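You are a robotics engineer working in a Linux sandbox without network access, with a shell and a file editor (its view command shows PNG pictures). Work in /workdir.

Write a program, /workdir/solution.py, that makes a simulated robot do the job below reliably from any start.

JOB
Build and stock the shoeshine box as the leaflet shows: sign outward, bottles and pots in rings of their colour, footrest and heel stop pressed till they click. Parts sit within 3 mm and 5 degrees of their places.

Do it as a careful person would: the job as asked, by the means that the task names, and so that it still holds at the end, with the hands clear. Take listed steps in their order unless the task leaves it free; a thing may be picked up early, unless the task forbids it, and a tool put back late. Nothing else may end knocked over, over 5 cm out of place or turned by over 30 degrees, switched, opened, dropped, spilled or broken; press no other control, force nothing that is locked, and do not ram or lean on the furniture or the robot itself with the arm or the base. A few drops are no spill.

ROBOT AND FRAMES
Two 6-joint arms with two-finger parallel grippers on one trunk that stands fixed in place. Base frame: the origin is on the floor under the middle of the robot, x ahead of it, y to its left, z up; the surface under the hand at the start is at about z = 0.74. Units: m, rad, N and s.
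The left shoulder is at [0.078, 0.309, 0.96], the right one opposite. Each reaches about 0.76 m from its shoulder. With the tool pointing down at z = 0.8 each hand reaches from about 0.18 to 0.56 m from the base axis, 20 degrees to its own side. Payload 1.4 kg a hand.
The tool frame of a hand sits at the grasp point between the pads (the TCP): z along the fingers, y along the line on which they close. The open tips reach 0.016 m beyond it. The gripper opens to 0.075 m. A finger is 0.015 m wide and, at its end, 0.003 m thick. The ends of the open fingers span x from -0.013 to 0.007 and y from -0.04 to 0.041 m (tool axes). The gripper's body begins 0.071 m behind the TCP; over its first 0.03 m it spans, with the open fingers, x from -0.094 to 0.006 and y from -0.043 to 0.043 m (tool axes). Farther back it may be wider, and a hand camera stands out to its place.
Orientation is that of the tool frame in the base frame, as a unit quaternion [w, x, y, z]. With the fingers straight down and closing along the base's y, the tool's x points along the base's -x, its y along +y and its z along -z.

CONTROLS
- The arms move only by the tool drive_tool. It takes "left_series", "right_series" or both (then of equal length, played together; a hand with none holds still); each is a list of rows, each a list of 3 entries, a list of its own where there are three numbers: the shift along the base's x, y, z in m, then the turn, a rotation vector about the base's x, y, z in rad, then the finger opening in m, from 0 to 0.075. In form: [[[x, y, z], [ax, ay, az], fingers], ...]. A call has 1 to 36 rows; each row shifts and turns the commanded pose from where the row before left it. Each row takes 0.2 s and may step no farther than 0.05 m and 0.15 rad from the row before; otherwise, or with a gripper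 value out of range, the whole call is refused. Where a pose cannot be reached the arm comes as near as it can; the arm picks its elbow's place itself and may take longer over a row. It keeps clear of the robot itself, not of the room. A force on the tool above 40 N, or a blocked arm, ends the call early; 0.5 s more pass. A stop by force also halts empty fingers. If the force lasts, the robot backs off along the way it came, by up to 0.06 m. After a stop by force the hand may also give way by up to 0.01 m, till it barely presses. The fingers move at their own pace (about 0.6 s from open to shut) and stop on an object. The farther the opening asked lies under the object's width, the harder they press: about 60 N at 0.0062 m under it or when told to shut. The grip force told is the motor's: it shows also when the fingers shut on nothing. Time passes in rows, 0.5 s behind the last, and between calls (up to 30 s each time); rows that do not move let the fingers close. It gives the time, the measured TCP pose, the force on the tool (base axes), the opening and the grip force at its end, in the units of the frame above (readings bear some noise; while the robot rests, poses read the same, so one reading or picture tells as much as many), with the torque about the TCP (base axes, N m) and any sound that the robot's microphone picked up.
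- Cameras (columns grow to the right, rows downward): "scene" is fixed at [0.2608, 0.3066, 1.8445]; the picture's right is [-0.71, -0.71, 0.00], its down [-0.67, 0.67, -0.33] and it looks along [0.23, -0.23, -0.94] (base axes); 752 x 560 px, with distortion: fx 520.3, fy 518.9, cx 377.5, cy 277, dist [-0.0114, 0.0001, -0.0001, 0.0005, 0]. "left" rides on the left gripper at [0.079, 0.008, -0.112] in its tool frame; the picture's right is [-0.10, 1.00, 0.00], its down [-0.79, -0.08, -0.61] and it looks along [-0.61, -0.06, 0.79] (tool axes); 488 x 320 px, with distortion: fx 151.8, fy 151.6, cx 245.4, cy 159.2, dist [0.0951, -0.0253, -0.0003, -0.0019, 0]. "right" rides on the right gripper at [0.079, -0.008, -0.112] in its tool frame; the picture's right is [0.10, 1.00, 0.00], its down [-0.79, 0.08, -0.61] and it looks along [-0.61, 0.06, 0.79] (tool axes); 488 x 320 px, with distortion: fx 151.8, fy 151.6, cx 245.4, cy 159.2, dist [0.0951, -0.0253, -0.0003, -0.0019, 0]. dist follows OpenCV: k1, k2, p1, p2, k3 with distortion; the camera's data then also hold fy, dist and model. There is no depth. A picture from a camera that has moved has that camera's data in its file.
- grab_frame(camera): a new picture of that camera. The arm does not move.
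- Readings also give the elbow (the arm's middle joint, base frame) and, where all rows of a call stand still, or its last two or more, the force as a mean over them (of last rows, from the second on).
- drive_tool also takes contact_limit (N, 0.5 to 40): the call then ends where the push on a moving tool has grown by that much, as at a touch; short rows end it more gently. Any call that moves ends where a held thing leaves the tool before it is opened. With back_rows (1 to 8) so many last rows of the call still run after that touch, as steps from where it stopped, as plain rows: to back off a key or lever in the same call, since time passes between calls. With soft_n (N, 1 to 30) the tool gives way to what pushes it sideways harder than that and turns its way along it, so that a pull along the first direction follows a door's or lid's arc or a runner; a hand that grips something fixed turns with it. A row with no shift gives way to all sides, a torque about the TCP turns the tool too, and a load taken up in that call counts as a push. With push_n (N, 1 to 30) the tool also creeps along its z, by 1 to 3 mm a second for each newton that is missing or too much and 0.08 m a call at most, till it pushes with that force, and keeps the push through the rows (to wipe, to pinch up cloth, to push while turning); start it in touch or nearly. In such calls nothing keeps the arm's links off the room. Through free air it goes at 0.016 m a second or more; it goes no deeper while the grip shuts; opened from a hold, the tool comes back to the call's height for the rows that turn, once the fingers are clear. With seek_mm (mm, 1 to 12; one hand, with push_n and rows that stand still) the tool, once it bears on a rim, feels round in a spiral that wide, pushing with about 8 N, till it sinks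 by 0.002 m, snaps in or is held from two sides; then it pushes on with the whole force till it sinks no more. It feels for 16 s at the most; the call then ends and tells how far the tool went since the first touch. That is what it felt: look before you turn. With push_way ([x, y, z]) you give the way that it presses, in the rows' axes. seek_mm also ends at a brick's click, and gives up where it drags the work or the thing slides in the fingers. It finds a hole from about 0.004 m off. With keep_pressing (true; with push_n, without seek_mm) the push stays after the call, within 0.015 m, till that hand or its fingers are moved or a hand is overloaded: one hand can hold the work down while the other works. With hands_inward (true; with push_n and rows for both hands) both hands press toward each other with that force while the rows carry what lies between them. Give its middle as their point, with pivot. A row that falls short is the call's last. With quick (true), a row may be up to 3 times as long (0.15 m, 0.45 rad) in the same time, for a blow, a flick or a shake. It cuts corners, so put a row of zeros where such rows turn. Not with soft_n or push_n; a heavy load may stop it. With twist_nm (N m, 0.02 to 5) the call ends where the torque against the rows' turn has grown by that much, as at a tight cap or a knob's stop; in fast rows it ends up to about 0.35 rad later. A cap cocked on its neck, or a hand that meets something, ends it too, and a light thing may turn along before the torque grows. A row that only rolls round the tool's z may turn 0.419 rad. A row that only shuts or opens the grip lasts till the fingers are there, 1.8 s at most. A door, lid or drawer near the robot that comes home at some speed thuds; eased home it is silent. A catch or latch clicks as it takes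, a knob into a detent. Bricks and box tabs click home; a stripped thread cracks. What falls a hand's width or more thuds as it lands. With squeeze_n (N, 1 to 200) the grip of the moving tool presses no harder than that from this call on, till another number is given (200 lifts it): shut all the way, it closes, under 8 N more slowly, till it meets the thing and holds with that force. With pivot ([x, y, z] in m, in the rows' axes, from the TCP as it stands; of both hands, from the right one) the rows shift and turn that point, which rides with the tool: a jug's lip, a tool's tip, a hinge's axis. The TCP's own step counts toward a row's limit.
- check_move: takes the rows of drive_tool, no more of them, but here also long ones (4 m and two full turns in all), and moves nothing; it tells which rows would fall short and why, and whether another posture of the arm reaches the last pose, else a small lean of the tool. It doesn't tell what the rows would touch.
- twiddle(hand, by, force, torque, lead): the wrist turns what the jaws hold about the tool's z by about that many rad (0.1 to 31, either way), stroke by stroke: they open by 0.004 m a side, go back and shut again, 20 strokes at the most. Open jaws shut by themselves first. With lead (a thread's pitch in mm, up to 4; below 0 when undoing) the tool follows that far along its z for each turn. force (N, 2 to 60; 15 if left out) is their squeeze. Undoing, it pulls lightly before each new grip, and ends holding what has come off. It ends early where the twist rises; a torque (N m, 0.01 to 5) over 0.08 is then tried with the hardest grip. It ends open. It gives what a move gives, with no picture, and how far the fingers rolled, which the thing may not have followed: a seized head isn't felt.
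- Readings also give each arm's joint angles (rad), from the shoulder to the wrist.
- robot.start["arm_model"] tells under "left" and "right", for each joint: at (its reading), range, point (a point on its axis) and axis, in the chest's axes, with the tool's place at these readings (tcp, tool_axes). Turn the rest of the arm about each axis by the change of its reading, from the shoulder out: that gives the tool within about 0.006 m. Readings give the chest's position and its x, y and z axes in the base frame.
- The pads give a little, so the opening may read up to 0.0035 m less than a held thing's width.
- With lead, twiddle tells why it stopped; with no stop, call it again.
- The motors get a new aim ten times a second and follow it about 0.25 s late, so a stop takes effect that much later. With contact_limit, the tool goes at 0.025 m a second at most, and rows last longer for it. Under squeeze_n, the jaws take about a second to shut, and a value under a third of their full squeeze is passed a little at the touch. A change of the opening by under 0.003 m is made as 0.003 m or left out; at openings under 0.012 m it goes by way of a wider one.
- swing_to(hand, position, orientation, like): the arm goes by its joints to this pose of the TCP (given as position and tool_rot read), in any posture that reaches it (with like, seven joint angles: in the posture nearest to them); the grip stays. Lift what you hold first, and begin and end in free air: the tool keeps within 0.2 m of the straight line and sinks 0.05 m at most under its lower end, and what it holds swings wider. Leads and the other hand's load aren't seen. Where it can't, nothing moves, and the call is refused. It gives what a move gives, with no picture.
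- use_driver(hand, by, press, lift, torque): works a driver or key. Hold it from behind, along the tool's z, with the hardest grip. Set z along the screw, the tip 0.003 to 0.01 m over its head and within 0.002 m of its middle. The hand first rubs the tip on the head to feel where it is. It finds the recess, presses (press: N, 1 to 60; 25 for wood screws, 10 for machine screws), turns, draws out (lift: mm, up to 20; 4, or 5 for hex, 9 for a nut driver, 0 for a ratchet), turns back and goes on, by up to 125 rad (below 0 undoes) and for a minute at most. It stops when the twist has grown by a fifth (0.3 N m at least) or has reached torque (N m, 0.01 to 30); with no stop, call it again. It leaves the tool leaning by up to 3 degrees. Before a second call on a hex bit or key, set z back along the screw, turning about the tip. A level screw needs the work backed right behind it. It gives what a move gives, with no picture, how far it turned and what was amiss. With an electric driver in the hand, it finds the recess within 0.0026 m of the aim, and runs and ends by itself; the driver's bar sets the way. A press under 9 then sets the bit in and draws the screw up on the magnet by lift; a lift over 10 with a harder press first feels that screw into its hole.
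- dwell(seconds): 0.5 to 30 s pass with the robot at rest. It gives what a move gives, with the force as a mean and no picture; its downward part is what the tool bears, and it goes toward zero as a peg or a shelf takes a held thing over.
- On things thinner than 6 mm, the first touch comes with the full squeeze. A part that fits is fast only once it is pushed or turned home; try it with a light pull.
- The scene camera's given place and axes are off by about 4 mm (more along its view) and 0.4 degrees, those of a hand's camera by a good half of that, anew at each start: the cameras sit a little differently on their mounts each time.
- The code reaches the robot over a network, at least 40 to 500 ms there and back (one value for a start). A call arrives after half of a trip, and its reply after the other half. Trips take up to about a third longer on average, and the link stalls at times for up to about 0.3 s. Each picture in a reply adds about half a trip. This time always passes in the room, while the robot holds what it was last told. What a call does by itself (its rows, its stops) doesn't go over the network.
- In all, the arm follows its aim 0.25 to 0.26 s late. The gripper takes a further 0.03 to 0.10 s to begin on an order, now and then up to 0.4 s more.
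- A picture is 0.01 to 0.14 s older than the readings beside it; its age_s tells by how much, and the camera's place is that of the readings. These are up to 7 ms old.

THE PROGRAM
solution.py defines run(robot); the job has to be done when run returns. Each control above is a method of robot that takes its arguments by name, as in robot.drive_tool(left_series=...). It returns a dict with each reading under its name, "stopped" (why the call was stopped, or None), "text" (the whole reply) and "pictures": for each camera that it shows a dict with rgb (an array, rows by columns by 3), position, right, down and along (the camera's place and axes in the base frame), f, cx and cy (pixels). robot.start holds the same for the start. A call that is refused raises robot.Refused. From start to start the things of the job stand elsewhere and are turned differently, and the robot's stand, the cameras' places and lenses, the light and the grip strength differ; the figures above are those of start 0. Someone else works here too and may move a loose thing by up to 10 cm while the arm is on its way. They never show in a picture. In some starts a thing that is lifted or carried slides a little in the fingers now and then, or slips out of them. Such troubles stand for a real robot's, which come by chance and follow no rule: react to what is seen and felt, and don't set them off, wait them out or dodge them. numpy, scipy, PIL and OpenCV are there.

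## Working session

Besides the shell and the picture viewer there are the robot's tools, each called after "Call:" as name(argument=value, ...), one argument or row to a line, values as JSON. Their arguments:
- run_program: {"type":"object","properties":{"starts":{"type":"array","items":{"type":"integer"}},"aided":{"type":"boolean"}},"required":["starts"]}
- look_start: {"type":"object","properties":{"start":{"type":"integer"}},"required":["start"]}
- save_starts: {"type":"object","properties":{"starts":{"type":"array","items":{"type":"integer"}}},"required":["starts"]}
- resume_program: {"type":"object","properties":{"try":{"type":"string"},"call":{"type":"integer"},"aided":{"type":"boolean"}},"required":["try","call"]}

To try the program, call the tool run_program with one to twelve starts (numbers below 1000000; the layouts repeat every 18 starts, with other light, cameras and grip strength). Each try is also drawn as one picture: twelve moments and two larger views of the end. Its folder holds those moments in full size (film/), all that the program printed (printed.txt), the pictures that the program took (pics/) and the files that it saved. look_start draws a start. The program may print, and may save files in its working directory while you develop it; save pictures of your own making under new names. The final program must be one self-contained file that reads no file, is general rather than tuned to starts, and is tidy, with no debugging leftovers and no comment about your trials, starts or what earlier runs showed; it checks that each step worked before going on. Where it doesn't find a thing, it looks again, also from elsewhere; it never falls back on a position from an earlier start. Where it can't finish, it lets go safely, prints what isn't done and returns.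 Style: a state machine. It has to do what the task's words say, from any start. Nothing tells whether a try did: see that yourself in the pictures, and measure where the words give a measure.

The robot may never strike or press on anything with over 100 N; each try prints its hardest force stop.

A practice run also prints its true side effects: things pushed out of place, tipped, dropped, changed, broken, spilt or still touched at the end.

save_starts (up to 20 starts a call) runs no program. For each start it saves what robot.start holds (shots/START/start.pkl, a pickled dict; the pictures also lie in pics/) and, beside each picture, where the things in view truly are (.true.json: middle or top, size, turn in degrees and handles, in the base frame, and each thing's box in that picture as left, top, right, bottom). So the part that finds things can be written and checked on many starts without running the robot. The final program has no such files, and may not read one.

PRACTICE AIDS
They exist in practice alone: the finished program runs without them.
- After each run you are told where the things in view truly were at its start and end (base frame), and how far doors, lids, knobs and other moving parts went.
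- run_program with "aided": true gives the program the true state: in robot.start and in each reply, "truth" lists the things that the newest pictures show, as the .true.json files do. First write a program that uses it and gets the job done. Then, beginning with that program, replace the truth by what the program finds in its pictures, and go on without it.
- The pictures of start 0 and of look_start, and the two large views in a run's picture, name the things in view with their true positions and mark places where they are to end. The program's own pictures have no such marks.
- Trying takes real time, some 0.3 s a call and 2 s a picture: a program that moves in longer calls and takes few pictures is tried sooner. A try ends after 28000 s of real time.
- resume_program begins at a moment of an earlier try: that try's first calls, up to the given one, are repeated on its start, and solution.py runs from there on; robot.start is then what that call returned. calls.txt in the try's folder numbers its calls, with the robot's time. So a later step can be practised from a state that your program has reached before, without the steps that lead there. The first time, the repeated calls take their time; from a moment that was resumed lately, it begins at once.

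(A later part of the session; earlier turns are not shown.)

Call:
run_program(
  starts=[5,16,17,41,36,37,38,39,40,42,49,51],
  aided=true,
)

```text
start 5: the program ran to its end; ended at 97 s after 33 calls; force stops 0; side effects: sb stop is still touched; picture: runs/030_start5/film.png
truly, at the start (base frame, m): box frame middle [0.486, 0.185, 0.811], turned -84.0 degrees; sign panel middle [0.555, 0.485, 0.765], turned -90.0 degrees; long panel middle [0.635, 0.485, 0.765], turned -90.0 degrees; end panel middle [0.595, 0.56, 0.765], turned -90.0 degrees; end panel middle [0.595, 0.41, 0.765], turned -90.0 degrees; brown dye bottle middle [0.488, -0.174, 0.787], turned -83.0 degrees; black dye bottle middle [0.629, 0.023, 0.787], turned 47.0 degrees; white dye bottle middle [0.577, 0.007, 0.787], turned 90.0 degrees; round dauber middle [0.379, -0.026, 0.788], turned 107.0 degrees; round dauber middle [0.505, 0.006, 0.788], turned -64.0 degrees; black cream pot middle [0.652, -0.249, 0.777], turned 15.0 degrees; red cream pot middle [0.425, -0.172, 0.777], turned 134.0 degrees; brown cream pot middle [0.419, -0.244, 0.777], turned 156.0 degrees; well deck middle [0.405, 0.485, 0.76], turned -90.0 degrees; buffing brush middle [0.524, -0.109, 0.755], turned -8.0 degrees; pillar middle [0.316, -0.006, 0.775], turned -107.0 degrees
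truly, at the end (base frame, m): box frame middle [0.486, 0.185, 0.811], turned -84.0 degrees; sign panel middle [0.555, 0.485, 0.765], turned -90.0 degrees; long panel middle [0.635, 0.485, 0.765], turned -90.0 degrees; end panel middle [0.595, 0.56, 0.765], turned -90.0 degrees; end panel middle [0.595, 0.41, 0.765], turned -90.0 degrees; brown dye bottle middle [0.488, -0.174, 0.787], turned -83.0 degrees; black dye bottle middle [0.629, 0.023, 0.787], turned 47.0 degrees; white dye bottle middle [0.577, 0.007, 0.787], turned 90.0 degrees; round dauber middle [0.379, -0.026, 0.788], turned 107.0 degrees; round dauber middle [0.505, 0.006, 0.788], turned -64.0 degrees; black cream pot middle [0.652, -0.249, 0.777], turned 15.0 degrees; red cream pot middle [0.425, -0.172, 0.777], turned 134.0 degrees; brown cream pot middle [0.419, -0.244, 0.777], turned 156.0 degrees; well deck middle [0.405, 0.485, 0.76], turned -90.0 degrees; buffing brush middle [0.524, -0.109, 0.755], turned -8.0 degrees; pillar middle [0.316, -0.006, 0.775], turned -107.0 degrees
in run
    try: _real_run(r)
         ~~~~~~~~~^^^
  File "solution.py", line 2740, in run
    Job(robot).run()
    ~~~~~~~~~~~~~~^^
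  File "solution.py", line 2264, in run
    state = getattr(self, state.name.lower())()
  File "solution.py", line 2484, in carry
    cost, symmetry = holding(arm, target, Relief(self.world, thing))
                     ~~~~~~~^^^^^^^^^^^^^^^^^^^^^^^^^^^^^^^^^^^^^^^^
  File "solution.py", line 1965, in holding
    kind, grasp = arm.held.kind, np.array([(inverse(arm.held.local), arm.gap, 0)], GRASP)
                                 ~~~~~~~~^^^^^^^^^^^^^^^^^^^^^^^^^^^^^^^^^^^^^^^^^^^^^^^^
ValueError: could not assign tuple of length 3 to structure with 4 fields.

calls 33 real 285 cpu 47

start 16: the program ran to its end; ended at 102 s after 31 calls; force stops 0; side effects: sb front is still touched; picture: runs/030_start16/film.png
truly, at the start (base frame, m): box frame middle [0.423, -0.02, 0.811], turned 99.0 degrees; sign panel middle [0.455, 0.285, 0.765], turned -90.0 degrees; long panel middle [0.535, 0.285, 0.765], turned -90.0 degrees; end panel middle [0.495, 0.36, 0.765], turned -90.0 degrees; end panel middle [0.495, 0.21, 0.765], turned -90.0 degrees; brown dye bottle middle [0.267, -0.269, 0.787], turned -2.0 degrees; black dye bottle middle [0.275, -0.366, 0.787], turned -32.0 degrees; white dye bottle middle [0.572, -0.273, 0.787], turned -37.0 degrees; round dauber middle [0.439, -0.32, 0.788], turned -106.0 degrees; round dauber middle [0.667, -0.386, 0.788], turned 156.0 degrees; black cream pot middle [0.388, -0.266, 0.777], turned 7.0 degrees; red cream pot middle [0.422, -0.485, 0.777], turned 64.0 degrees; brown cream pot middle [0.413, -0.405, 0.777], turned -6.0 degrees; well deck middle [0.305, 0.285, 0.76], turned -90.0 degrees; buffing brush middle [0.342, -0.359, 0.755], turned -92.0 degrees; pillar middle [0.453, -0.22, 0.775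], turned 177.0 degrees
truly, at the end (base frame, m): box frame middle [0.423, -0.02, 0.811], turned 99.0 degrees; sign panel middle [0.455, 0.285, 0.765], turned -90.0 degrees; long panel middle [0.535, 0.285, 0.765], turned -90.0 degrees; end panel middle [0.495, 0.36, 0.765], turned -90.0 degrees; end panel middle [0.495, 0.21, 0.765], turned -90.0 degrees; white dye bottle middle [0.572, -0.273, 0.787], turned -37.0 degrees; round dauber middle [0.439, -0.32, 0.788], turned -106.0 degrees; round dauber middle [0.667, -0.386, 0.788], turned 156.0 degrees; black cream pot middle [0.388, -0.266, 0.777], turned 7.0 degrees; red cream pot middle [0.422, -0.485, 0.777], turned 64.0 degrees; brown cream pot middle [0.413, -0.405, 0.777], turned -6.0 degrees; well deck middle [0.305, 0.285, 0.76], turned -90.0 degrees; buffing brush middle [0.342, -0.359, 0.755], turned -92.0 degrees; pillar middle [0.453, -0.22, 0.775], turned 177.0 degrees; pillar middle [0.705, -0.226, 0.775], turned 131.0 degrees; footrest middle [0.252, -0.072, 0.749], turned -93.0 degrees
in run
    try: _real_run(r)
         ~~~~~~~~~^^^
  File "solution.py", line 2740, in run
    Job(robot).run()
    ~~~~~~~~~~~~~~^^
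  File "solution.py", line 2264, in run
    state = getattr(self, state.name.lower())()
  File "solution.py", line 2484, in carry
    cost, symmetry = holding(arm, target, Relief(self.world, thing))
                     ~~~~~~~^^^^^^^^^^^^^^^^^^^^^^^^^^^^^^^^^^^^^^^^
  File "solution.py", line 1965, in holding
    kind, grasp = arm.held.kind, np.array([(inverse(arm.held.local), arm.gap, 0)], GRASP)
                                 ~~~~~~~~^^^^^^^^^^^^^^^^^^^^^^^^^^^^^^^^^^^^^^^^^^^^^^^^
ValueError: could not assign tuple of length 3 to structure with 4 fields.

calls 31 real 273 cpu 40

start 17: the program ran to its end; ended at 99 s after 31 calls; force stops 0; side effects: sb front is still touched; picture: runs/030_start17/film.png
truly, at the start (base frame, m): box frame middle [0.39, 0.105, 0.811], turned -94.0 degrees; sign panel middle [0.455, 0.435, 0.765], turned -90.0 degrees; long panel middle [0.535, 0.435, 0.765], turned -90.0 degrees; end panel middle [0.495, 0.51, 0.765], turned -90.0 degrees; end panel middle [0.495, 0.36, 0.765], turned -90.0 degrees; brown dye bottle middle [0.303, -0.07, 0.787], turned 20.0 degrees; black dye bottle middle [0.529, -0.132, 0.787], turned -167.0 degrees; white dye bottle middle [0.293, -0.13, 0.787], turned 27.0 degrees; round dauber middle [0.531, 0.069, 0.788], turned 143.0 degrees; round dauber middle [0.362, -0.202, 0.788], turned -18.0 degrees; black cream pot middle [0.612, -0.143, 0.777], turned -87.0 degrees; red cream pot middle [0.557, 0.174, 0.777], turned 69.0 degrees; brown cream pot middle [0.299, -0.216, 0.777], turned -42.0 degrees; well deck middle [0.305, 0.435, 0.76], turned -90.0 degrees; buffing brush middle [0.421, -0.288, 0.755], turned 0.0 degrees; pillar middle [0.424, -0.369, 0.775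], turned -145.0 degrees
truly, at the end (base frame, m): box frame middle [0.39, 0.105, 0.811], turned -94.0 degrees; sign panel middle [0.455, 0.435, 0.765], turned -90.0 degrees; long panel middle [0.535, 0.435, 0.765], turned -90.0 degrees; end panel middle [0.495, 0.51, 0.765], turned -90.0 degrees; end panel middle [0.495, 0.36, 0.765], turned -90.0 degrees; brown dye bottle middle [0.303, -0.07, 0.787], turned 20.0 degrees; black dye bottle middle [0.529, -0.132, 0.787], turned -167.0 degrees; white dye bottle middle [0.293, -0.13, 0.787], turned 27.0 degrees; round dauber middle [0.531, 0.069, 0.788], turned 143.0 degrees; round dauber middle [0.362, -0.202, 0.788], turned -18.0 degrees; black cream pot middle [0.612, -0.143, 0.777], turned -87.0 degrees; red cream pot middle [0.557, 0.174, 0.777], turned 69.0 degrees; brown cream pot middle [0.299, -0.216, 0.777], turned -42.0 degrees; well deck middle [0.305, 0.435, 0.76], turned -90.0 degrees; buffing brush middle [0.421, -0.288, 0.755], turned 0.0 degrees; pillar middle [0.424, -0.369, 0.775], turned -145.0 degrees
in run
    try: _real_run(r)
         ~~~~~~~~~^^^
  File "solution.py", line 2740, in run
    Job(robot).run()
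    ~~~~~~~~~~~~~~^^
  File "solution.py", line 2264, in run
    state = getattr(self, state.name.lower())()
  File "solution.py", line 2484, in carry
    cost, symmetry = holding(arm, target, Relief(self.world, thing))
                     ~~~~~~~^^^^^^^^^^^^^^^^^^^^^^^^^^^^^^^^^^^^^^^^
  File "solution.py", line 1965, in holding
    kind, grasp = arm.held.kind, np.array([(inverse(arm.held.local), arm.gap, 0)], GRASP)
                                 ~~~~~~~~^^^^^^^^^^^^^^^^^^^^^^^^^^^^^^^^^^^^^^^^^^^^^^^^
ValueError: could not assign tuple of length 3 to structure with 4 fields.

calls 31 real 281 cpu 45

start 41: the program ran to its end; ended at 94 s after 31 calls; force stops 0; side effects: sb stop is still touched; picture: runs/030_start41/film.png
truly, at the start (base frame, m): box frame middle [0.486, 0.185, 0.811], turned -84.0 degrees; sign panel middle [0.555, 0.485, 0.765], turned -90.0 degrees; long panel middle [0.635, 0.485, 0.765], turned -90.0 degrees; end panel middle [0.595, 0.56, 0.765], turned -90.0 degrees; end panel middle [0.595, 0.41, 0.765], turned -90.0 degrees; brown dye bottle middle [0.488, -0.174, 0.787], turned -83.0 degrees; black dye bottle middle [0.629, 0.023, 0.787], turned 47.0 degrees; white dye bottle middle [0.577, 0.007, 0.787], turned 90.0 degrees; round dauber middle [0.379, -0.026, 0.788], turned 107.0 degrees; round dauber middle [0.505, 0.006, 0.788], turned -64.0 degrees; black cream pot middle [0.652, -0.249, 0.777], turned 15.0 degrees; red cream pot middle [0.425, -0.172, 0.777], turned 134.0 degrees; brown cream pot middle [0.419, -0.244, 0.777], turned 156.0 degrees; well deck middle [0.405, 0.485, 0.76], turned -90.0 degrees; buffing brush middle [0.524, -0.109, 0.755], turned -8.0 degrees; pillar middle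 [0.316, -0.005, 0.775], turned -107.0 degrees
truly, at the end (base frame, m): box frame middle [0.486, 0.185, 0.811], turned -84.0 degrees; sign panel middle [0.555, 0.485, 0.765], turned -90.0 degrees; long panel middle [0.635, 0.485, 0.765], turned -90.0 degrees; end panel middle [0.595, 0.56, 0.765], turned -90.0 degrees; end panel middle [0.595, 0.41, 0.765], turned -90.0 degrees; brown dye bottle middle [0.488, -0.174, 0.787], turned -83.0 degrees; black dye bottle middle [0.629, 0.023, 0.787], turned 47.0 degrees; white dye bottle middle [0.577, 0.007, 0.787], turned 90.0 degrees; round dauber middle [0.379, -0.026, 0.788], turned 107.0 degrees; round dauber middle [0.505, 0.006, 0.788], turned -64.0 degrees; black cream pot middle [0.652, -0.249, 0.777], turned 15.0 degrees; red cream pot middle [0.425, -0.172, 0.777], turned 134.0 degrees; brown cream pot middle [0.419, -0.244, 0.777], turned 156.0 degrees; well deck middle [0.405, 0.485, 0.76], turned -90.0 degrees; buffing brush middle [0.524, -0.109, 0.755], turned -8.0 degrees; pillar middle [0.316, -0.005, 0.775], turned -107.0 degrees
in run
    try: _real_run(r)
         ~~~~~~~~~^^^
  File "solution.py", line 2740, in run
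    Job(robot).run()
    ~~~~~~~~~~~~~~^^
  File "solution.py", line 2264, in run
    state = getattr(self, state.name.lower())()
  File "solution.py", line 2484, in carry
    cost, symmetry = holding(arm, target, Relief(self.world, thing))
                     ~~~~~~~^^^^^^^^^^^^^^^^^^^^^^^^^^^^^^^^^^^^^^^^
  File "solution.py", line 1965, in holding
    kind, grasp = arm.held.kind, np.array([(inverse(arm.held.local), arm.gap, 0)], GRASP)
                                 ~~~~~~~~^^^^^^^^^^^^^^^^^^^^^^^^^^^^^^^^^^^^^^^^^^^^^^^^
ValueError: could not assign tuple of length 3 to structure with 4 fields.

calls 31 real 282 cpu 46

start 36: the program ran to its end; ended at 95 s after 33 calls; force stops 0; side effects: sb front is still touched; picture: runs/030_start36/film.png
truly, at the start (base frame, m): box frame middle [0.447, 0.077, 0.811], turned -91.0 degrees; sign panel middle [0.505, 0.385, 0.765], turned -90.0 degrees; long panel middle [0.585, 0.385, 0.765], turned -90.0 degrees; end panel middle [0.545, 0.46, 0.765], turned -90.0 degrees; end panel middle [0.545, 0.31, 0.765], turned -90.0 degrees; brown dye bottle middle [0.271, -0.144, 0.787], turned 157.0 degrees; black dye bottle middle [0.331, -0.167, 0.787], turned -107.0 degrees; white dye bottle middle [0.302, -0.08, 0.787], turned -134.0 degrees; round dauber middle [0.652, -0.294, 0.788], turned -134.0 degrees; round dauber middle [0.704, -0.097, 0.788], turned -81.0 degrees; black cream pot middle [0.392, -0.232, 0.777], turned -29.0 degrees; red cream pot middle [0.473, -0.27, 0.777], turned 34.0 degrees; brown cream pot middle [0.537, -0.399, 0.777], turned 5.0 degrees; well deck middle [0.355, 0.385, 0.76], turned -90.0 degrees; buffing brush middle [0.293, -0.266, 0.755], turned -131.0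 degrees; pillar middle [0.594, -0.008, 0.775], turned -72.0 degrees
truly, at the end (base frame, m): box frame middle [0.447, 0.077, 0.811], turned -91.0 degrees; sign panel middle [0.505, 0.385, 0.765], turned -90.0 degrees; long panel middle [0.585, 0.385, 0.765], turned -90.0 degrees; end panel middle [0.545, 0.46, 0.765], turned -90.0 degrees; end panel middle [0.545, 0.31, 0.765], turned -90.0 degrees; brown dye bottle middle [0.271, -0.144, 0.787], turned 157.0 degrees; black dye bottle middle [0.331, -0.167, 0.787], turned -107.0 degrees; white dye bottle middle [0.302, -0.08, 0.787], turned -134.0 degrees; round dauber middle [0.652, -0.294, 0.788], turned -134.0 degrees; round dauber middle [0.704, -0.097, 0.788], turned -81.0 degrees; black cream pot middle [0.392, -0.232, 0.777], turned -29.0 degrees; red cream pot middle [0.473, -0.27, 0.777], turned 34.0 degrees; brown cream pot middle [0.537, -0.399, 0.777], turned 5.0 degrees; well deck middle [0.355, 0.385, 0.76], turned -90.0 degrees; buffing brush middle [0.293, -0.266, 0.755], turned -131.0 degrees; pillar middle [0.594, -0.008, 0.775], turned -72.0 degrees
in run
    try: _real_run(r)
         ~~~~~~~~~^^^
  File "solution.py", line 2740, in run
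    Job(robot).run()
    ~~~~~~~~~~~~~~^^
  File "solution.py", line 2264, in run
    state = getattr(self, state.name.lower())()
  File "solution.py", line 2484, in carry
    cost, symmetry = holding(arm, target, Relief(self.world, thing))
                     ~~~~~~~^^^^^^^^^^^^^^^^^^^^^^^^^^^^^^^^^^^^^^^^
  File "solution.py", line 1965, in holding
    kind, grasp = arm.held.kind, np.array([(inverse(arm.held.local), arm.gap, 0)], GRASP)
                                 ~~~~~~~~^^^^^^^^^^^^^^^^^^^^^^^^^^^^^^^^^^^^^^^^^^^^^^^^
ValueError: could not assign tuple of length 3 to structure with 4 fields.

calls 33 real 277 cpu 42

start 37: the program ran to its end; ended at 102 s after 32 calls; force stops 0; side effects: sb front is still touched; picture: runs/030_start37/film.png
truly, at the start (base frame, m): box frame middle [0.393, 0.065, 0.811], turned -89.0 degrees; sign panel middle [0.455, 0.385, 0.765], turned -90.0 degrees; long panel middle [0.535, 0.385, 0.765], turned -90.0 degrees; end panel middle [0.495, 0.46, 0.765], turned -90.0 degrees; end panel middle [0.495, 0.31, 0.765], turned -90.0 degrees; brown dye bottle middle [0.282, -0.4, 0.787], turned -58.0 degrees; black dye bottle middle [0.36, -0.351, 0.787], turned 110.0 degrees; white dye bottle middle [0.285, -0.22, 0.787], turned 39.0 degrees; round dauber middle [0.553, -0.026, 0.788], turned 133.0 degrees; round dauber middle [0.512, -0.112, 0.788], turned 156.0 degrees; black cream pot middle [0.543, 0.086, 0.777], turned 22.0 degrees; red cream pot middle [0.49, -0.194, 0.777], turned 101.0 degrees; brown cream pot middle [0.406, -0.164, 0.777], turned -91.0 degrees; well deck middle [0.305, 0.385, 0.76], turned -90.0 degrees; buffing brush middle [0.517, -0.375, 0.755], turned 171.0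 degrees; pillar middle [0.34, -0.293, 0.775], turned -98.0 degrees
truly, at the end (base frame, m): box frame middle [0.393, 0.065, 0.811], turned -89.0 degrees; sign panel middle [0.455, 0.385, 0.765], turned -90.0 degrees; long panel middle [0.535, 0.385, 0.765], turned -90.0 degrees; end panel middle [0.495, 0.46, 0.765], turned -90.0 degrees; end panel middle [0.495, 0.31, 0.765], turned -90.0 degrees; brown dye bottle middle [0.282, -0.4, 0.787], turned -58.0 degrees; black dye bottle middle [0.36, -0.351, 0.787], turned 110.0 degrees; white dye bottle middle [0.285, -0.22, 0.787], turned 39.0 degrees; black cream pot middle [0.543, 0.086, 0.777], turned 22.0 degrees; red cream pot middle [0.49, -0.194, 0.777], turned 101.0 degrees; brown cream pot middle [0.406, -0.164, 0.777], turned -91.0 degrees; well deck middle [0.305, 0.385, 0.76], turned -90.0 degrees; buffing brush middle [0.517, -0.375, 0.755], turned 171.0 degrees; pillar middle [0.34, -0.293, 0.775], turned -98.0 degrees; pillar middle [0.241, -0.341, 0.775], turned -105.0 degrees; footrest middle [0.245, 0.102, 0.749], turned -89.0 degrees
in run
    try: _real_run(r)
         ~~~~~~~~~^^^
  File "solution.py", line 2740, in run
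    Job(robot).run()
    ~~~~~~~~~~~~~~^^
  File "solution.py", line 2264, in run
    state = getattr(self, state.name.lower())()
  File "solution.py", line 2484, in carry
    cost, symmetry = holding(arm, target, Relief(self.world, thing))
                     ~~~~~~~^^^^^^^^^^^^^^^^^^^^^^^^^^^^^^^^^^^^^^^^
  File "solution.py", line 1965, in holding
    kind, grasp = arm.held.kind, np.array([(inverse(arm.held.local), arm.gap, 0)], GRASP)
                                 ~~~~~~~~^^^^^^^^^^^^^^^^^^^^^^^^^^^^^^^^^^^^^^^^^^^^^^^^
ValueError: could not assign tuple of length 3 to structure with 4 fields.

calls 32 real 282 cpu 46

start 38: the program ran to its end; ended at 95 s after 33 calls; force stops 0; side effects: sb front is still touched; picture: runs/030_start38/film.png
truly, at the start (base frame, m): box frame middle [0.456, 0.15, 0.811], turned -92.0 degrees; sign panel middle [0.505, 0.485, 0.765], turned -90.0 degrees; long panel middle [0.585, 0.485, 0.765], turned -90.0 degrees; end panel middle [0.545, 0.56, 0.765], turned -90.0 degrees; end panel middle [0.545, 0.41, 0.765], turned -90.0 degrees; brown dye bottle middle [0.253, -0.146, 0.787], turned 98.0 degrees; black dye bottle middle [0.484, -0.125, 0.787], turned -121.0 degrees; white dye bottle middle [0.315, -0.105, 0.787], turned 24.0 degrees; round dauber middle [0.281, -0.007, 0.788], turned -26.0 degrees; round dauber middle [0.377, -0.031, 0.788], turned 121.0 degrees; black cream pot middle [0.597, 0.298, 0.777], turned -81.0 degrees; red cream pot middle [0.415, -0.103, 0.777], turned 144.0 degrees; brown cream pot middle [0.637, -0.196, 0.777], turned 170.0 degrees; well deck middle [0.355, 0.485, 0.76], turned -90.0 degrees; buffing brush middle [0.289, -0.307, 0.755], turned 82.0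 degrees; pillar middle [0.623, 0.16, 0.775], turned 55.0 degrees
truly, at the end (base frame, m): box frame middle [0.456, 0.15, 0.811], turned -92.0 degrees; sign panel middle [0.505, 0.485, 0.765], turned -90.0 degrees; long panel middle [0.585, 0.485, 0.765], turned -90.0 degrees; end panel middle [0.545, 0.56, 0.765], turned -90.0 degrees; end panel middle [0.545, 0.41, 0.765], turned -90.0 degrees; brown dye bottle middle [0.253, -0.146, 0.787], turned 98.0 degrees; black dye bottle middle [0.484, -0.125, 0.787], turned -121.0 degrees; white dye bottle middle [0.315, -0.105, 0.787], turned 24.0 degrees; round dauber middle [0.281, -0.007, 0.788], turned -26.0 degrees; round dauber middle [0.377, -0.031, 0.788], turned 121.0 degrees; black cream pot middle [0.597, 0.298, 0.777], turned -81.0 degrees; red cream pot middle [0.415, -0.103, 0.777], turned 144.0 degrees; brown cream pot middle [0.637, -0.196, 0.777], turned 170.0 degrees; well deck middle [0.355, 0.485, 0.76], turned -90.0 degrees; buffing brush middle [0.289, -0.307, 0.755], turned 82.0 degrees; pillar middle [0.623, 0.16, 0.775], turned 55.0 degrees
in run
    try: _real_run(r)
         ~~~~~~~~~^^^
  File "solution.py", line 2740, in run
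    Job(robot).run()
    ~~~~~~~~~~~~~~^^
  File "solution.py", line 2264, in run
    state = getattr(self, state.name.lower())()
  File "solution.py", line 2484, in carry
    cost, symmetry = holding(arm, target, Relief(self.world, thing))
                     ~~~~~~~^^^^^^^^^^^^^^^^^^^^^^^^^^^^^^^^^^^^^^^^
  File "solution.py", line 1965, in holding
    kind, grasp = arm.held.kind, np.array([(inverse(arm.held.local), arm.gap, 0)], GRASP)
                                 ~~~~~~~~^^^^^^^^^^^^^^^^^^^^^^^^^^^^^^^^^^^^^^^^^^^^^^^^
ValueError: could not assign tuple of length 3 to structure with 4 fields.

calls 33 real 276 cpu 44

start 39: the program ran to its end; ended at 98 s after 37 calls; force stops 0; side effects: sb front is still touched; picture: runs/030_start39/film.png
truly, at the start (base frame, m): box frame middle [0.441, 0.058, 0.811], turned -88.0 degrees; sign panel middle [0.505, 0.385, 0.765], turned -90.0 degrees; long panel middle [0.585, 0.385, 0.765], turned -90.0 degrees; end panel middle [0.545, 0.46, 0.765], turned -90.0 degrees; end panel middle [0.545, 0.31, 0.765], turned -90.0 degrees; brown dye bottle middle [0.271, -0.212, 0.787], turned 166.0 degrees; black dye bottle middle [0.264, -0.316, 0.787], turned -80.0 degrees; white dye bottle middle [0.484, -0.263, 0.787], turned 19.0 degrees; round dauber middle [0.529, -0.123, 0.788], turned -137.0 degrees; round dauber middle [0.309, -0.141, 0.788], turned 25.0 degrees; black cream pot middle [0.332, -0.299, 0.777], turned -93.0 degrees; red cream pot middle [0.646, -0.196, 0.777], turned 150.0 degrees; brown cream pot middle [0.619, -0.039, 0.777], turned 103.0 degrees; well deck middle [0.355, 0.385, 0.76], turned -90.0 degrees; buffing brush middle [0.393, -0.233, 0.755], turned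 83.0 degrees; pillar middle [0.785, -0.134, 0.775], turned 57.0 degrees
truly, at the end (base frame, m): box frame middle [0.441, 0.058, 0.811], turned -88.0 degrees; sign panel middle [0.504, 0.385, 0.765], turned -90.0 degrees; long panel middle [0.585, 0.385, 0.765], turned -90.0 degrees; end panel middle [0.545, 0.46, 0.765], turned -90.0 degrees; end panel middle [0.545, 0.31, 0.765], turned -90.0 degrees; brown dye bottle middle [0.271, -0.212, 0.787], turned 166.0 degrees; black dye bottle middle [0.264, -0.316, 0.787], turned -80.0 degrees; white dye bottle middle [0.484, -0.263, 0.787], turned 19.0 degrees; round dauber middle [0.529, -0.123, 0.788], turned -137.0 degrees; red cream pot middle [0.646, -0.196, 0.777], turned 150.0 degrees; brown cream pot middle [0.619, -0.039, 0.777], turned 103.0 degrees; well deck middle [0.355, 0.385, 0.76], turned -90.0 degrees; buffing brush middle [0.393, -0.233, 0.755], turned 83.0 degrees; pillar middle [0.785, -0.134, 0.775], turned 57.0 degrees; pillar middle [0.617, 0.119, 0.775], turned -111.0 degrees; footrest middle [0.272, 0.111, 0.749], turned -90.0 degrees
in run
    try: _real_run(r)
         ~~~~~~~~~^^^
  File "solution.py", line 2740, in run
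    Job(robot).run()
    ~~~~~~~~~~~~~~^^
  File "solution.py", line 2264, in run
    state = getattr(self, state.name.lower())()
  File "solution.py", line 2484, in carry
    cost, symmetry = holding(arm, target, Relief(self.world, thing))
                     ~~~~~~~^^^^^^^^^^^^^^^^^^^^^^^^^^^^^^^^^^^^^^^^
  File "solution.py", line 1965, in holding
    kind, grasp = arm.held.kind, np.array([(inverse(arm.held.local), arm.gap, 0)], GRASP)
                                 ~~~~~~~~^^^^^^^^^^^^^^^^^^^^^^^^^^^^^^^^^^^^^^^^^^^^^^^^
ValueError: could not assign tuple of length 3 to structure with 4 fields.

calls 37 real 285 cpu 43

start 40: the program ran to its end; ended at 94 s after 35 calls; force stops 0; side effects: sb front is still touched; picture: runs/030_start40/film.png
truly, at the start (base frame, m): box frame middle [0.495, 0.078, 0.811], turned -95.0 degrees; sign panel middle [0.505, 0.385, 0.765], turned -90.0 degrees; long panel middle [0.585, 0.385, 0.765], turned -90.0 degrees; end panel middle [0.545, 0.46, 0.765], turned -90.0 degrees; end panel middle [0.545, 0.31, 0.765], turned -90.0 degrees; brown dye bottle middle [0.338, -0.212, 0.787], turned 97.0 degrees; black dye bottle middle [0.322, -0.267, 0.787], turned -154.0 degrees; white dye bottle middle [0.281, -0.167, 0.787], turned 153.0 degrees; round dauber middle [0.584, -0.357, 0.788], turned -3.0 degrees; round dauber middle [0.387, -0.228, 0.788], turned -110.0 degrees; black cream pot middle [0.602, -0.201, 0.777], turned -130.0 degrees; red cream pot middle [0.503, -0.124, 0.777], turned 114.0 degrees; brown cream pot middle [0.53, -0.4, 0.777], turned 173.0 degrees; well deck middle [0.355, 0.385, 0.76], turned -90.0 degrees; buffing brush middle [0.418, -0.345, 0.755], turned -6.0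 degrees; pillar middle [0.635, 0.244, 0.775], turned -20.0 degrees
truly, at the end (base frame, m): box frame middle [0.495, 0.078, 0.811], turned -95.0 degrees; sign panel middle [0.505, 0.385, 0.765], turned -90.0 degrees; long panel middle [0.585, 0.385, 0.765], turned -90.0 degrees; end panel middle [0.545, 0.46, 0.765], turned -90.0 degrees; end panel middle [0.545, 0.31, 0.765], turned -90.0 degrees; brown dye bottle middle [0.338, -0.212, 0.787], turned 97.0 degrees; black dye bottle middle [0.322, -0.267, 0.787], turned -154.0 degrees; white dye bottle middle [0.281, -0.167, 0.787], turned 153.0 degrees; round dauber middle [0.584, -0.357, 0.788], turned -3.0 degrees; round dauber middle [0.387, -0.228, 0.788], turned -110.0 degrees; black cream pot middle [0.602, -0.201, 0.777], turned -130.0 degrees; red cream pot middle [0.503, -0.124, 0.777], turned 114.0 degrees; brown cream pot middle [0.53, -0.4, 0.777], turned 173.0 degrees; well deck middle [0.355, 0.385, 0.76], turned -90.0 degrees; buffing brush middle [0.418, -0.345, 0.755], turned -6.0 degrees; pillar middle [0.635, 0.244, 0.775], turned -20.0 degrees
in run
    try: _real_run(r)
         ~~~~~~~~~^^^
  File "solution.py", line 2740, in run
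    Job(robot).run()
    ~~~~~~~~~~~~~~^^
  File "solution.py", line 2264, in run
    state = getattr(self, state.name.lower())()
  File "solution.py", line 2484, in carry
    cost, symmetry = holding(arm, target, Relief(self.world, thing))
                     ~~~~~~~^^^^^^^^^^^^^^^^^^^^^^^^^^^^^^^^^^^^^^^^
  File "solution.py", line 1965, in holding
    kind, grasp = arm.held.kind, np.array([(inverse(arm.held.local), arm.gap, 0)], GRASP)
                                 ~~~~~~~~^^^^^^^^^^^^^^^^^^^^^^^^^^^^^^^^^^^^^^^^^^^^^^^^
ValueError: could not assign tuple of length 3 to structure with 4 fields.

calls 35 real 270 cpu 41

start 42: the program ran to its end; ended at 91 s after 31 calls; force stops 0; side effects: sb front is still touched; picture: runs/030_start42/film.png
truly, at the start (base frame, m): box frame middle [0.447, 0.137, 0.811], turned -89.0 degrees; sign panel middle [0.505, 0.435, 0.765], turned -90.0 degrees; long panel middle [0.585, 0.435, 0.765], turned -90.0 degrees; end panel middle [0.545, 0.51, 0.765], turned -90.0 degrees; end panel middle [0.545, 0.36, 0.765], turned -90.0 degrees; brown dye bottle middle [0.317, -0.144, 0.787], turned -80.0 degrees; black dye bottle middle [0.451, -0.329, 0.787], turned -51.0 degrees; white dye bottle middle [0.45, -0.188, 0.787], turned -10.0 degrees; round dauber middle [0.53, -0.065, 0.788], turned 33.0 degrees; round dauber middle [0.636, -0.176, 0.788], turned 82.0 degrees; black cream pot middle [0.55, -0.319, 0.777], turned 178.0 degrees; red cream pot middle [0.585, 0.094, 0.777], turned -11.0 degrees; brown cream pot middle [0.633, -0.029, 0.777], turned -7.0 degrees; well deck middle [0.355, 0.435, 0.76], turned -90.0 degrees; buffing brush middle [0.334, -0.281, 0.755], turned -164.0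 degrees; pillar middle [0.286, -0.051, 0.775], turned -20.0 degrees
truly, at the end (base frame, m): box frame middle [0.447, 0.137, 0.811], turned -89.0 degrees; sign panel middle [0.505, 0.435, 0.765], turned -90.0 degrees; long panel middle [0.585, 0.435, 0.765], turned -90.0 degrees; end panel middle [0.545, 0.51, 0.765], turned -90.0 degrees; end panel middle [0.545, 0.36, 0.765], turned -90.0 degrees; black dye bottle middle [0.451, -0.329, 0.787], turned -51.0 degrees; white dye bottle middle [0.45, -0.188, 0.787], turned -10.0 degrees; round dauber middle [0.53, -0.065, 0.788], turned 33.0 degrees; round dauber middle [0.636, -0.176, 0.788], turned 82.0 degrees; black cream pot middle [0.55, -0.319, 0.777], turned 178.0 degrees; red cream pot middle [0.585, 0.094, 0.777], turned -11.0 degrees; brown cream pot middle [0.633, -0.029, 0.777], turned -7.0 degrees; well deck middle [0.355, 0.435, 0.76], turned -90.0 degrees; buffing brush middle [0.334, -0.281, 0.755], turned -164.0 degrees; pillar middle [0.286, -0.051, 0.775], turned -20.0 degrees; pillar middle [0.565, 0.0, 0.775], turned -126.0 degrees
in run
    try: _real_run(r)
         ~~~~~~~~~^^^
  File "solution.py", line 2740, in run
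    Job(robot).run()
    ~~~~~~~~~~~~~~^^
  File "solution.py", line 2264, in run
    state = getattr(self, state.name.lower())()
  File "solution.py", line 2484, in carry
    cost, symmetry = holding(arm, target, Relief(self.world, thing))
                     ~~~~~~~^^^^^^^^^^^^^^^^^^^^^^^^^^^^^^^^^^^^^^^^
  File "solution.py", line 1965, in holding
    kind, grasp = arm.held.kind, np.array([(inverse(arm.held.local), arm.gap, 0)], GRASP)
                                 ~~~~~~~~^^^^^^^^^^^^^^^^^^^^^^^^^^^^^^^^^^^^^^^^^^^^^^^^
ValueError: could not assign tuple of length 3 to structure with 4 fields.

calls 31 real 275 cpu 45

start 49: the program ran to its end; ended at 99 s after 33 calls; force stops 0; side effects: sb stop is still touched; picture: runs/030_start49/film.png
truly, at the start (base frame, m): box frame middle [0.447, 0.017, 0.811], turned 89.0 degrees; sign panel middle [0.505, 0.335, 0.765], turned -90.0 degrees; long panel middle [0.585, 0.335, 0.765], turned -90.0 degrees; end panel middle [0.545, 0.41, 0.765], turned -90.0 degrees; end panel middle [0.545, 0.26, 0.765], turned -90.0 degrees; brown dye bottle middle [0.547, -0.266, 0.787], turned -89.0 degrees; black dye bottle middle [0.507, -0.16, 0.787], turned -57.0 degrees; white dye bottle middle [0.434, -0.31, 0.787], turned 112.0 degrees; round dauber middle [0.386, -0.158, 0.788], turned -81.0 degrees; round dauber middle [0.356, -0.327, 0.788], turned -80.0 degrees; black cream pot middle [0.59, -0.135, 0.777], turned -133.0 degrees; red cream pot middle [0.562, -0.395, 0.777], turned 177.0 degrees; brown cream pot middle [0.481, -0.247, 0.777], turned -33.0 degrees; well deck middle [0.355, 0.335, 0.76], turned -90.0 degrees; buffing brush middle [0.415, -0.458, 0.755], turned 60.0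 degrees; pillar middle [0.361, -0.236, 0.775], turned -43.0 degrees
truly, at the end (base frame, m): box frame middle [0.447, 0.017, 0.811], turned 89.0 degrees; sign panel middle [0.505, 0.335, 0.765], turned -90.0 degrees; long panel middle [0.585, 0.335, 0.765], turned -90.0 degrees; end panel middle [0.545, 0.41, 0.765], turned -90.0 degrees; end panel middle [0.545, 0.26, 0.765], turned -90.0 degrees; brown dye bottle middle [0.547, -0.266, 0.787], turned -89.0 degrees; black dye bottle middle [0.507, -0.16, 0.787], turned -57.0 degrees; white dye bottle middle [0.434, -0.31, 0.787], turned 112.0 degrees; round dauber middle [0.386, -0.158, 0.788], turned -81.0 degrees; black cream pot middle [0.59, -0.135, 0.777], turned -133.0 degrees; red cream pot middle [0.562, -0.395, 0.777], turned 177.0 degrees; brown cream pot middle [0.481, -0.247, 0.777], turned -33.0 degrees; well deck middle [0.355, 0.335, 0.76], turned -90.0 degrees; buffing brush middle [0.415, -0.458, 0.755], turned 60.0 degrees; pillar middle [0.728, -0.205, 0.775], turned 104.0 degrees; footrest middle [0.283, 0.005, 0.749], turned -83.0 degrees
in run
    try: _real_run(r)
         ~~~~~~~~~^^^
  File "solution.py", line 2740, in run
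    Job(robot).run()
    ~~~~~~~~~~~~~~^^
  File "solution.py", line 2264, in run
    state = getattr(self, state.name.lower())()
  File "solution.py", line 2484, in carry
    cost, symmetry = holding(arm, target, Relief(self.world, thing))
                     ~~~~~~~^^^^^^^^^^^^^^^^^^^^^^^^^^^^^^^^^^^^^^^^
  File "solution.py", line 1965, in holding
    kind, grasp = arm.held.kind, np.array([(inverse(arm.held.local), arm.gap, 0)], GRASP)
                                 ~~~~~~~~^^^^^^^^^^^^^^^^^^^^^^^^^^^^^^^^^^^^^^^^^^^^^^^^
ValueError: could not assign tuple of length 3 to structure with 4 fields.

calls 33 real 281 cpu 45

start 51: the program ran to its end; ended at 129 s after 43 calls; force stops 0; side effects: sb front is still touched; picture: runs/030_start51/film.png
truly, at the start (base frame, m): box frame middle [0.554, 0.016, 0.811], turned 86.0 degrees; sign panel middle [0.505, 0.335, 0.765], turned -90.0 degrees; long panel middle [0.585, 0.335, 0.765], turned -90.0 degrees; end panel middle [0.545, 0.41, 0.765], turned -90.0 degrees; end panel middle [0.545, 0.26, 0.765], turned -90.0 degrees; brown dye bottle middle [0.299, -0.418, 0.787], turned 17.0 degrees; black dye bottle middle [0.257, -0.153, 0.787], turned 31.0 degrees; white dye bottle middle [0.428, -0.353, 0.787], turned -83.0 degrees; round dauber middle [0.394, -0.175, 0.788], turned -26.0 degrees; round dauber middle [0.224, 0.044, 0.788], turned -127.0 degrees; black cream pot middle [0.446, -0.46, 0.777], turned 47.0 degrees; red cream pot middle [0.672, -0.247, 0.777], turned -87.0 degrees; brown cream pot middle [0.3, -0.062, 0.777], turned 120.0 degrees; well deck middle [0.355, 0.335, 0.76], turned -90.0 degrees; buffing brush middle [0.344, -0.325, 0.755], turned -20.0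 degrees; pillar middle [0.489, -0.157, 0.775], turned 177.0 degrees
truly, at the end (base frame, m): box frame middle [0.509, 0.05, 0.811], turned 86.0 degrees; sign panel middle [0.505, 0.335, 0.765], turned -90.0 degrees; long panel middle [0.585, 0.335, 0.765], turned -90.0 degrees; end panel middle [0.545, 0.41, 0.765], turned -90.0 degrees; end panel middle [0.545, 0.26, 0.765], turned -90.0 degrees; brown dye bottle middle [0.299, -0.418, 0.787], turned 17.0 degrees; black dye bottle middle [0.257, -0.153, 0.787], turned 31.0 degrees; white dye bottle middle [0.428, -0.353, 0.787], turned -83.0 degrees; round dauber middle [0.394, -0.175, 0.788], turned -26.0 degrees; round dauber middle [0.224, 0.044, 0.788], turned -127.0 degrees; black cream pot middle [0.446, -0.46, 0.777], turned 47.0 degrees; red cream pot middle [0.672, -0.247, 0.777], turned -87.0 degrees; brown cream pot middle [0.3, -0.062, 0.777], turned 120.0 degrees; well deck middle [0.355, 0.335, 0.76], turned -90.0 degrees; buffing brush middle [0.344, -0.325, 0.755], turned -20.0 degrees; pillar middle [0.489, -0.157, 0.775], turned 177.0 degrees
in run
    try: _real_run(r)
         ~~~~~~~~~^^^
  File "solution.py", line 2740, in run
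    Job(robot).run()
    ~~~~~~~~~~~~~~^^
  File "solution.py", line 2264, in run
    state = getattr(self, state.name.lower())()
  File "solution.py", line 2484, in carry
    cost, symmetry = holding(arm, target, Relief(self.world, thing))
                     ~~~~~~~^^^^^^^^^^^^^^^^^^^^^^^^^^^^^^^^^^^^^^^^
  File "solution.py", line 1965, in holding
    kind, grasp = arm.held.kind, np.array([(inverse(arm.held.local), arm.gap, 0)], GRASP)
                                 ~~~~~~~~^^^^^^^^^^^^^^^^^^^^^^^^^^^^^^^^^^^^^^^^^^^^^^^^
ValueError: could not assign tuple of length 3 to structure with 4 fields.

calls 43 real 309 cpu 52
```

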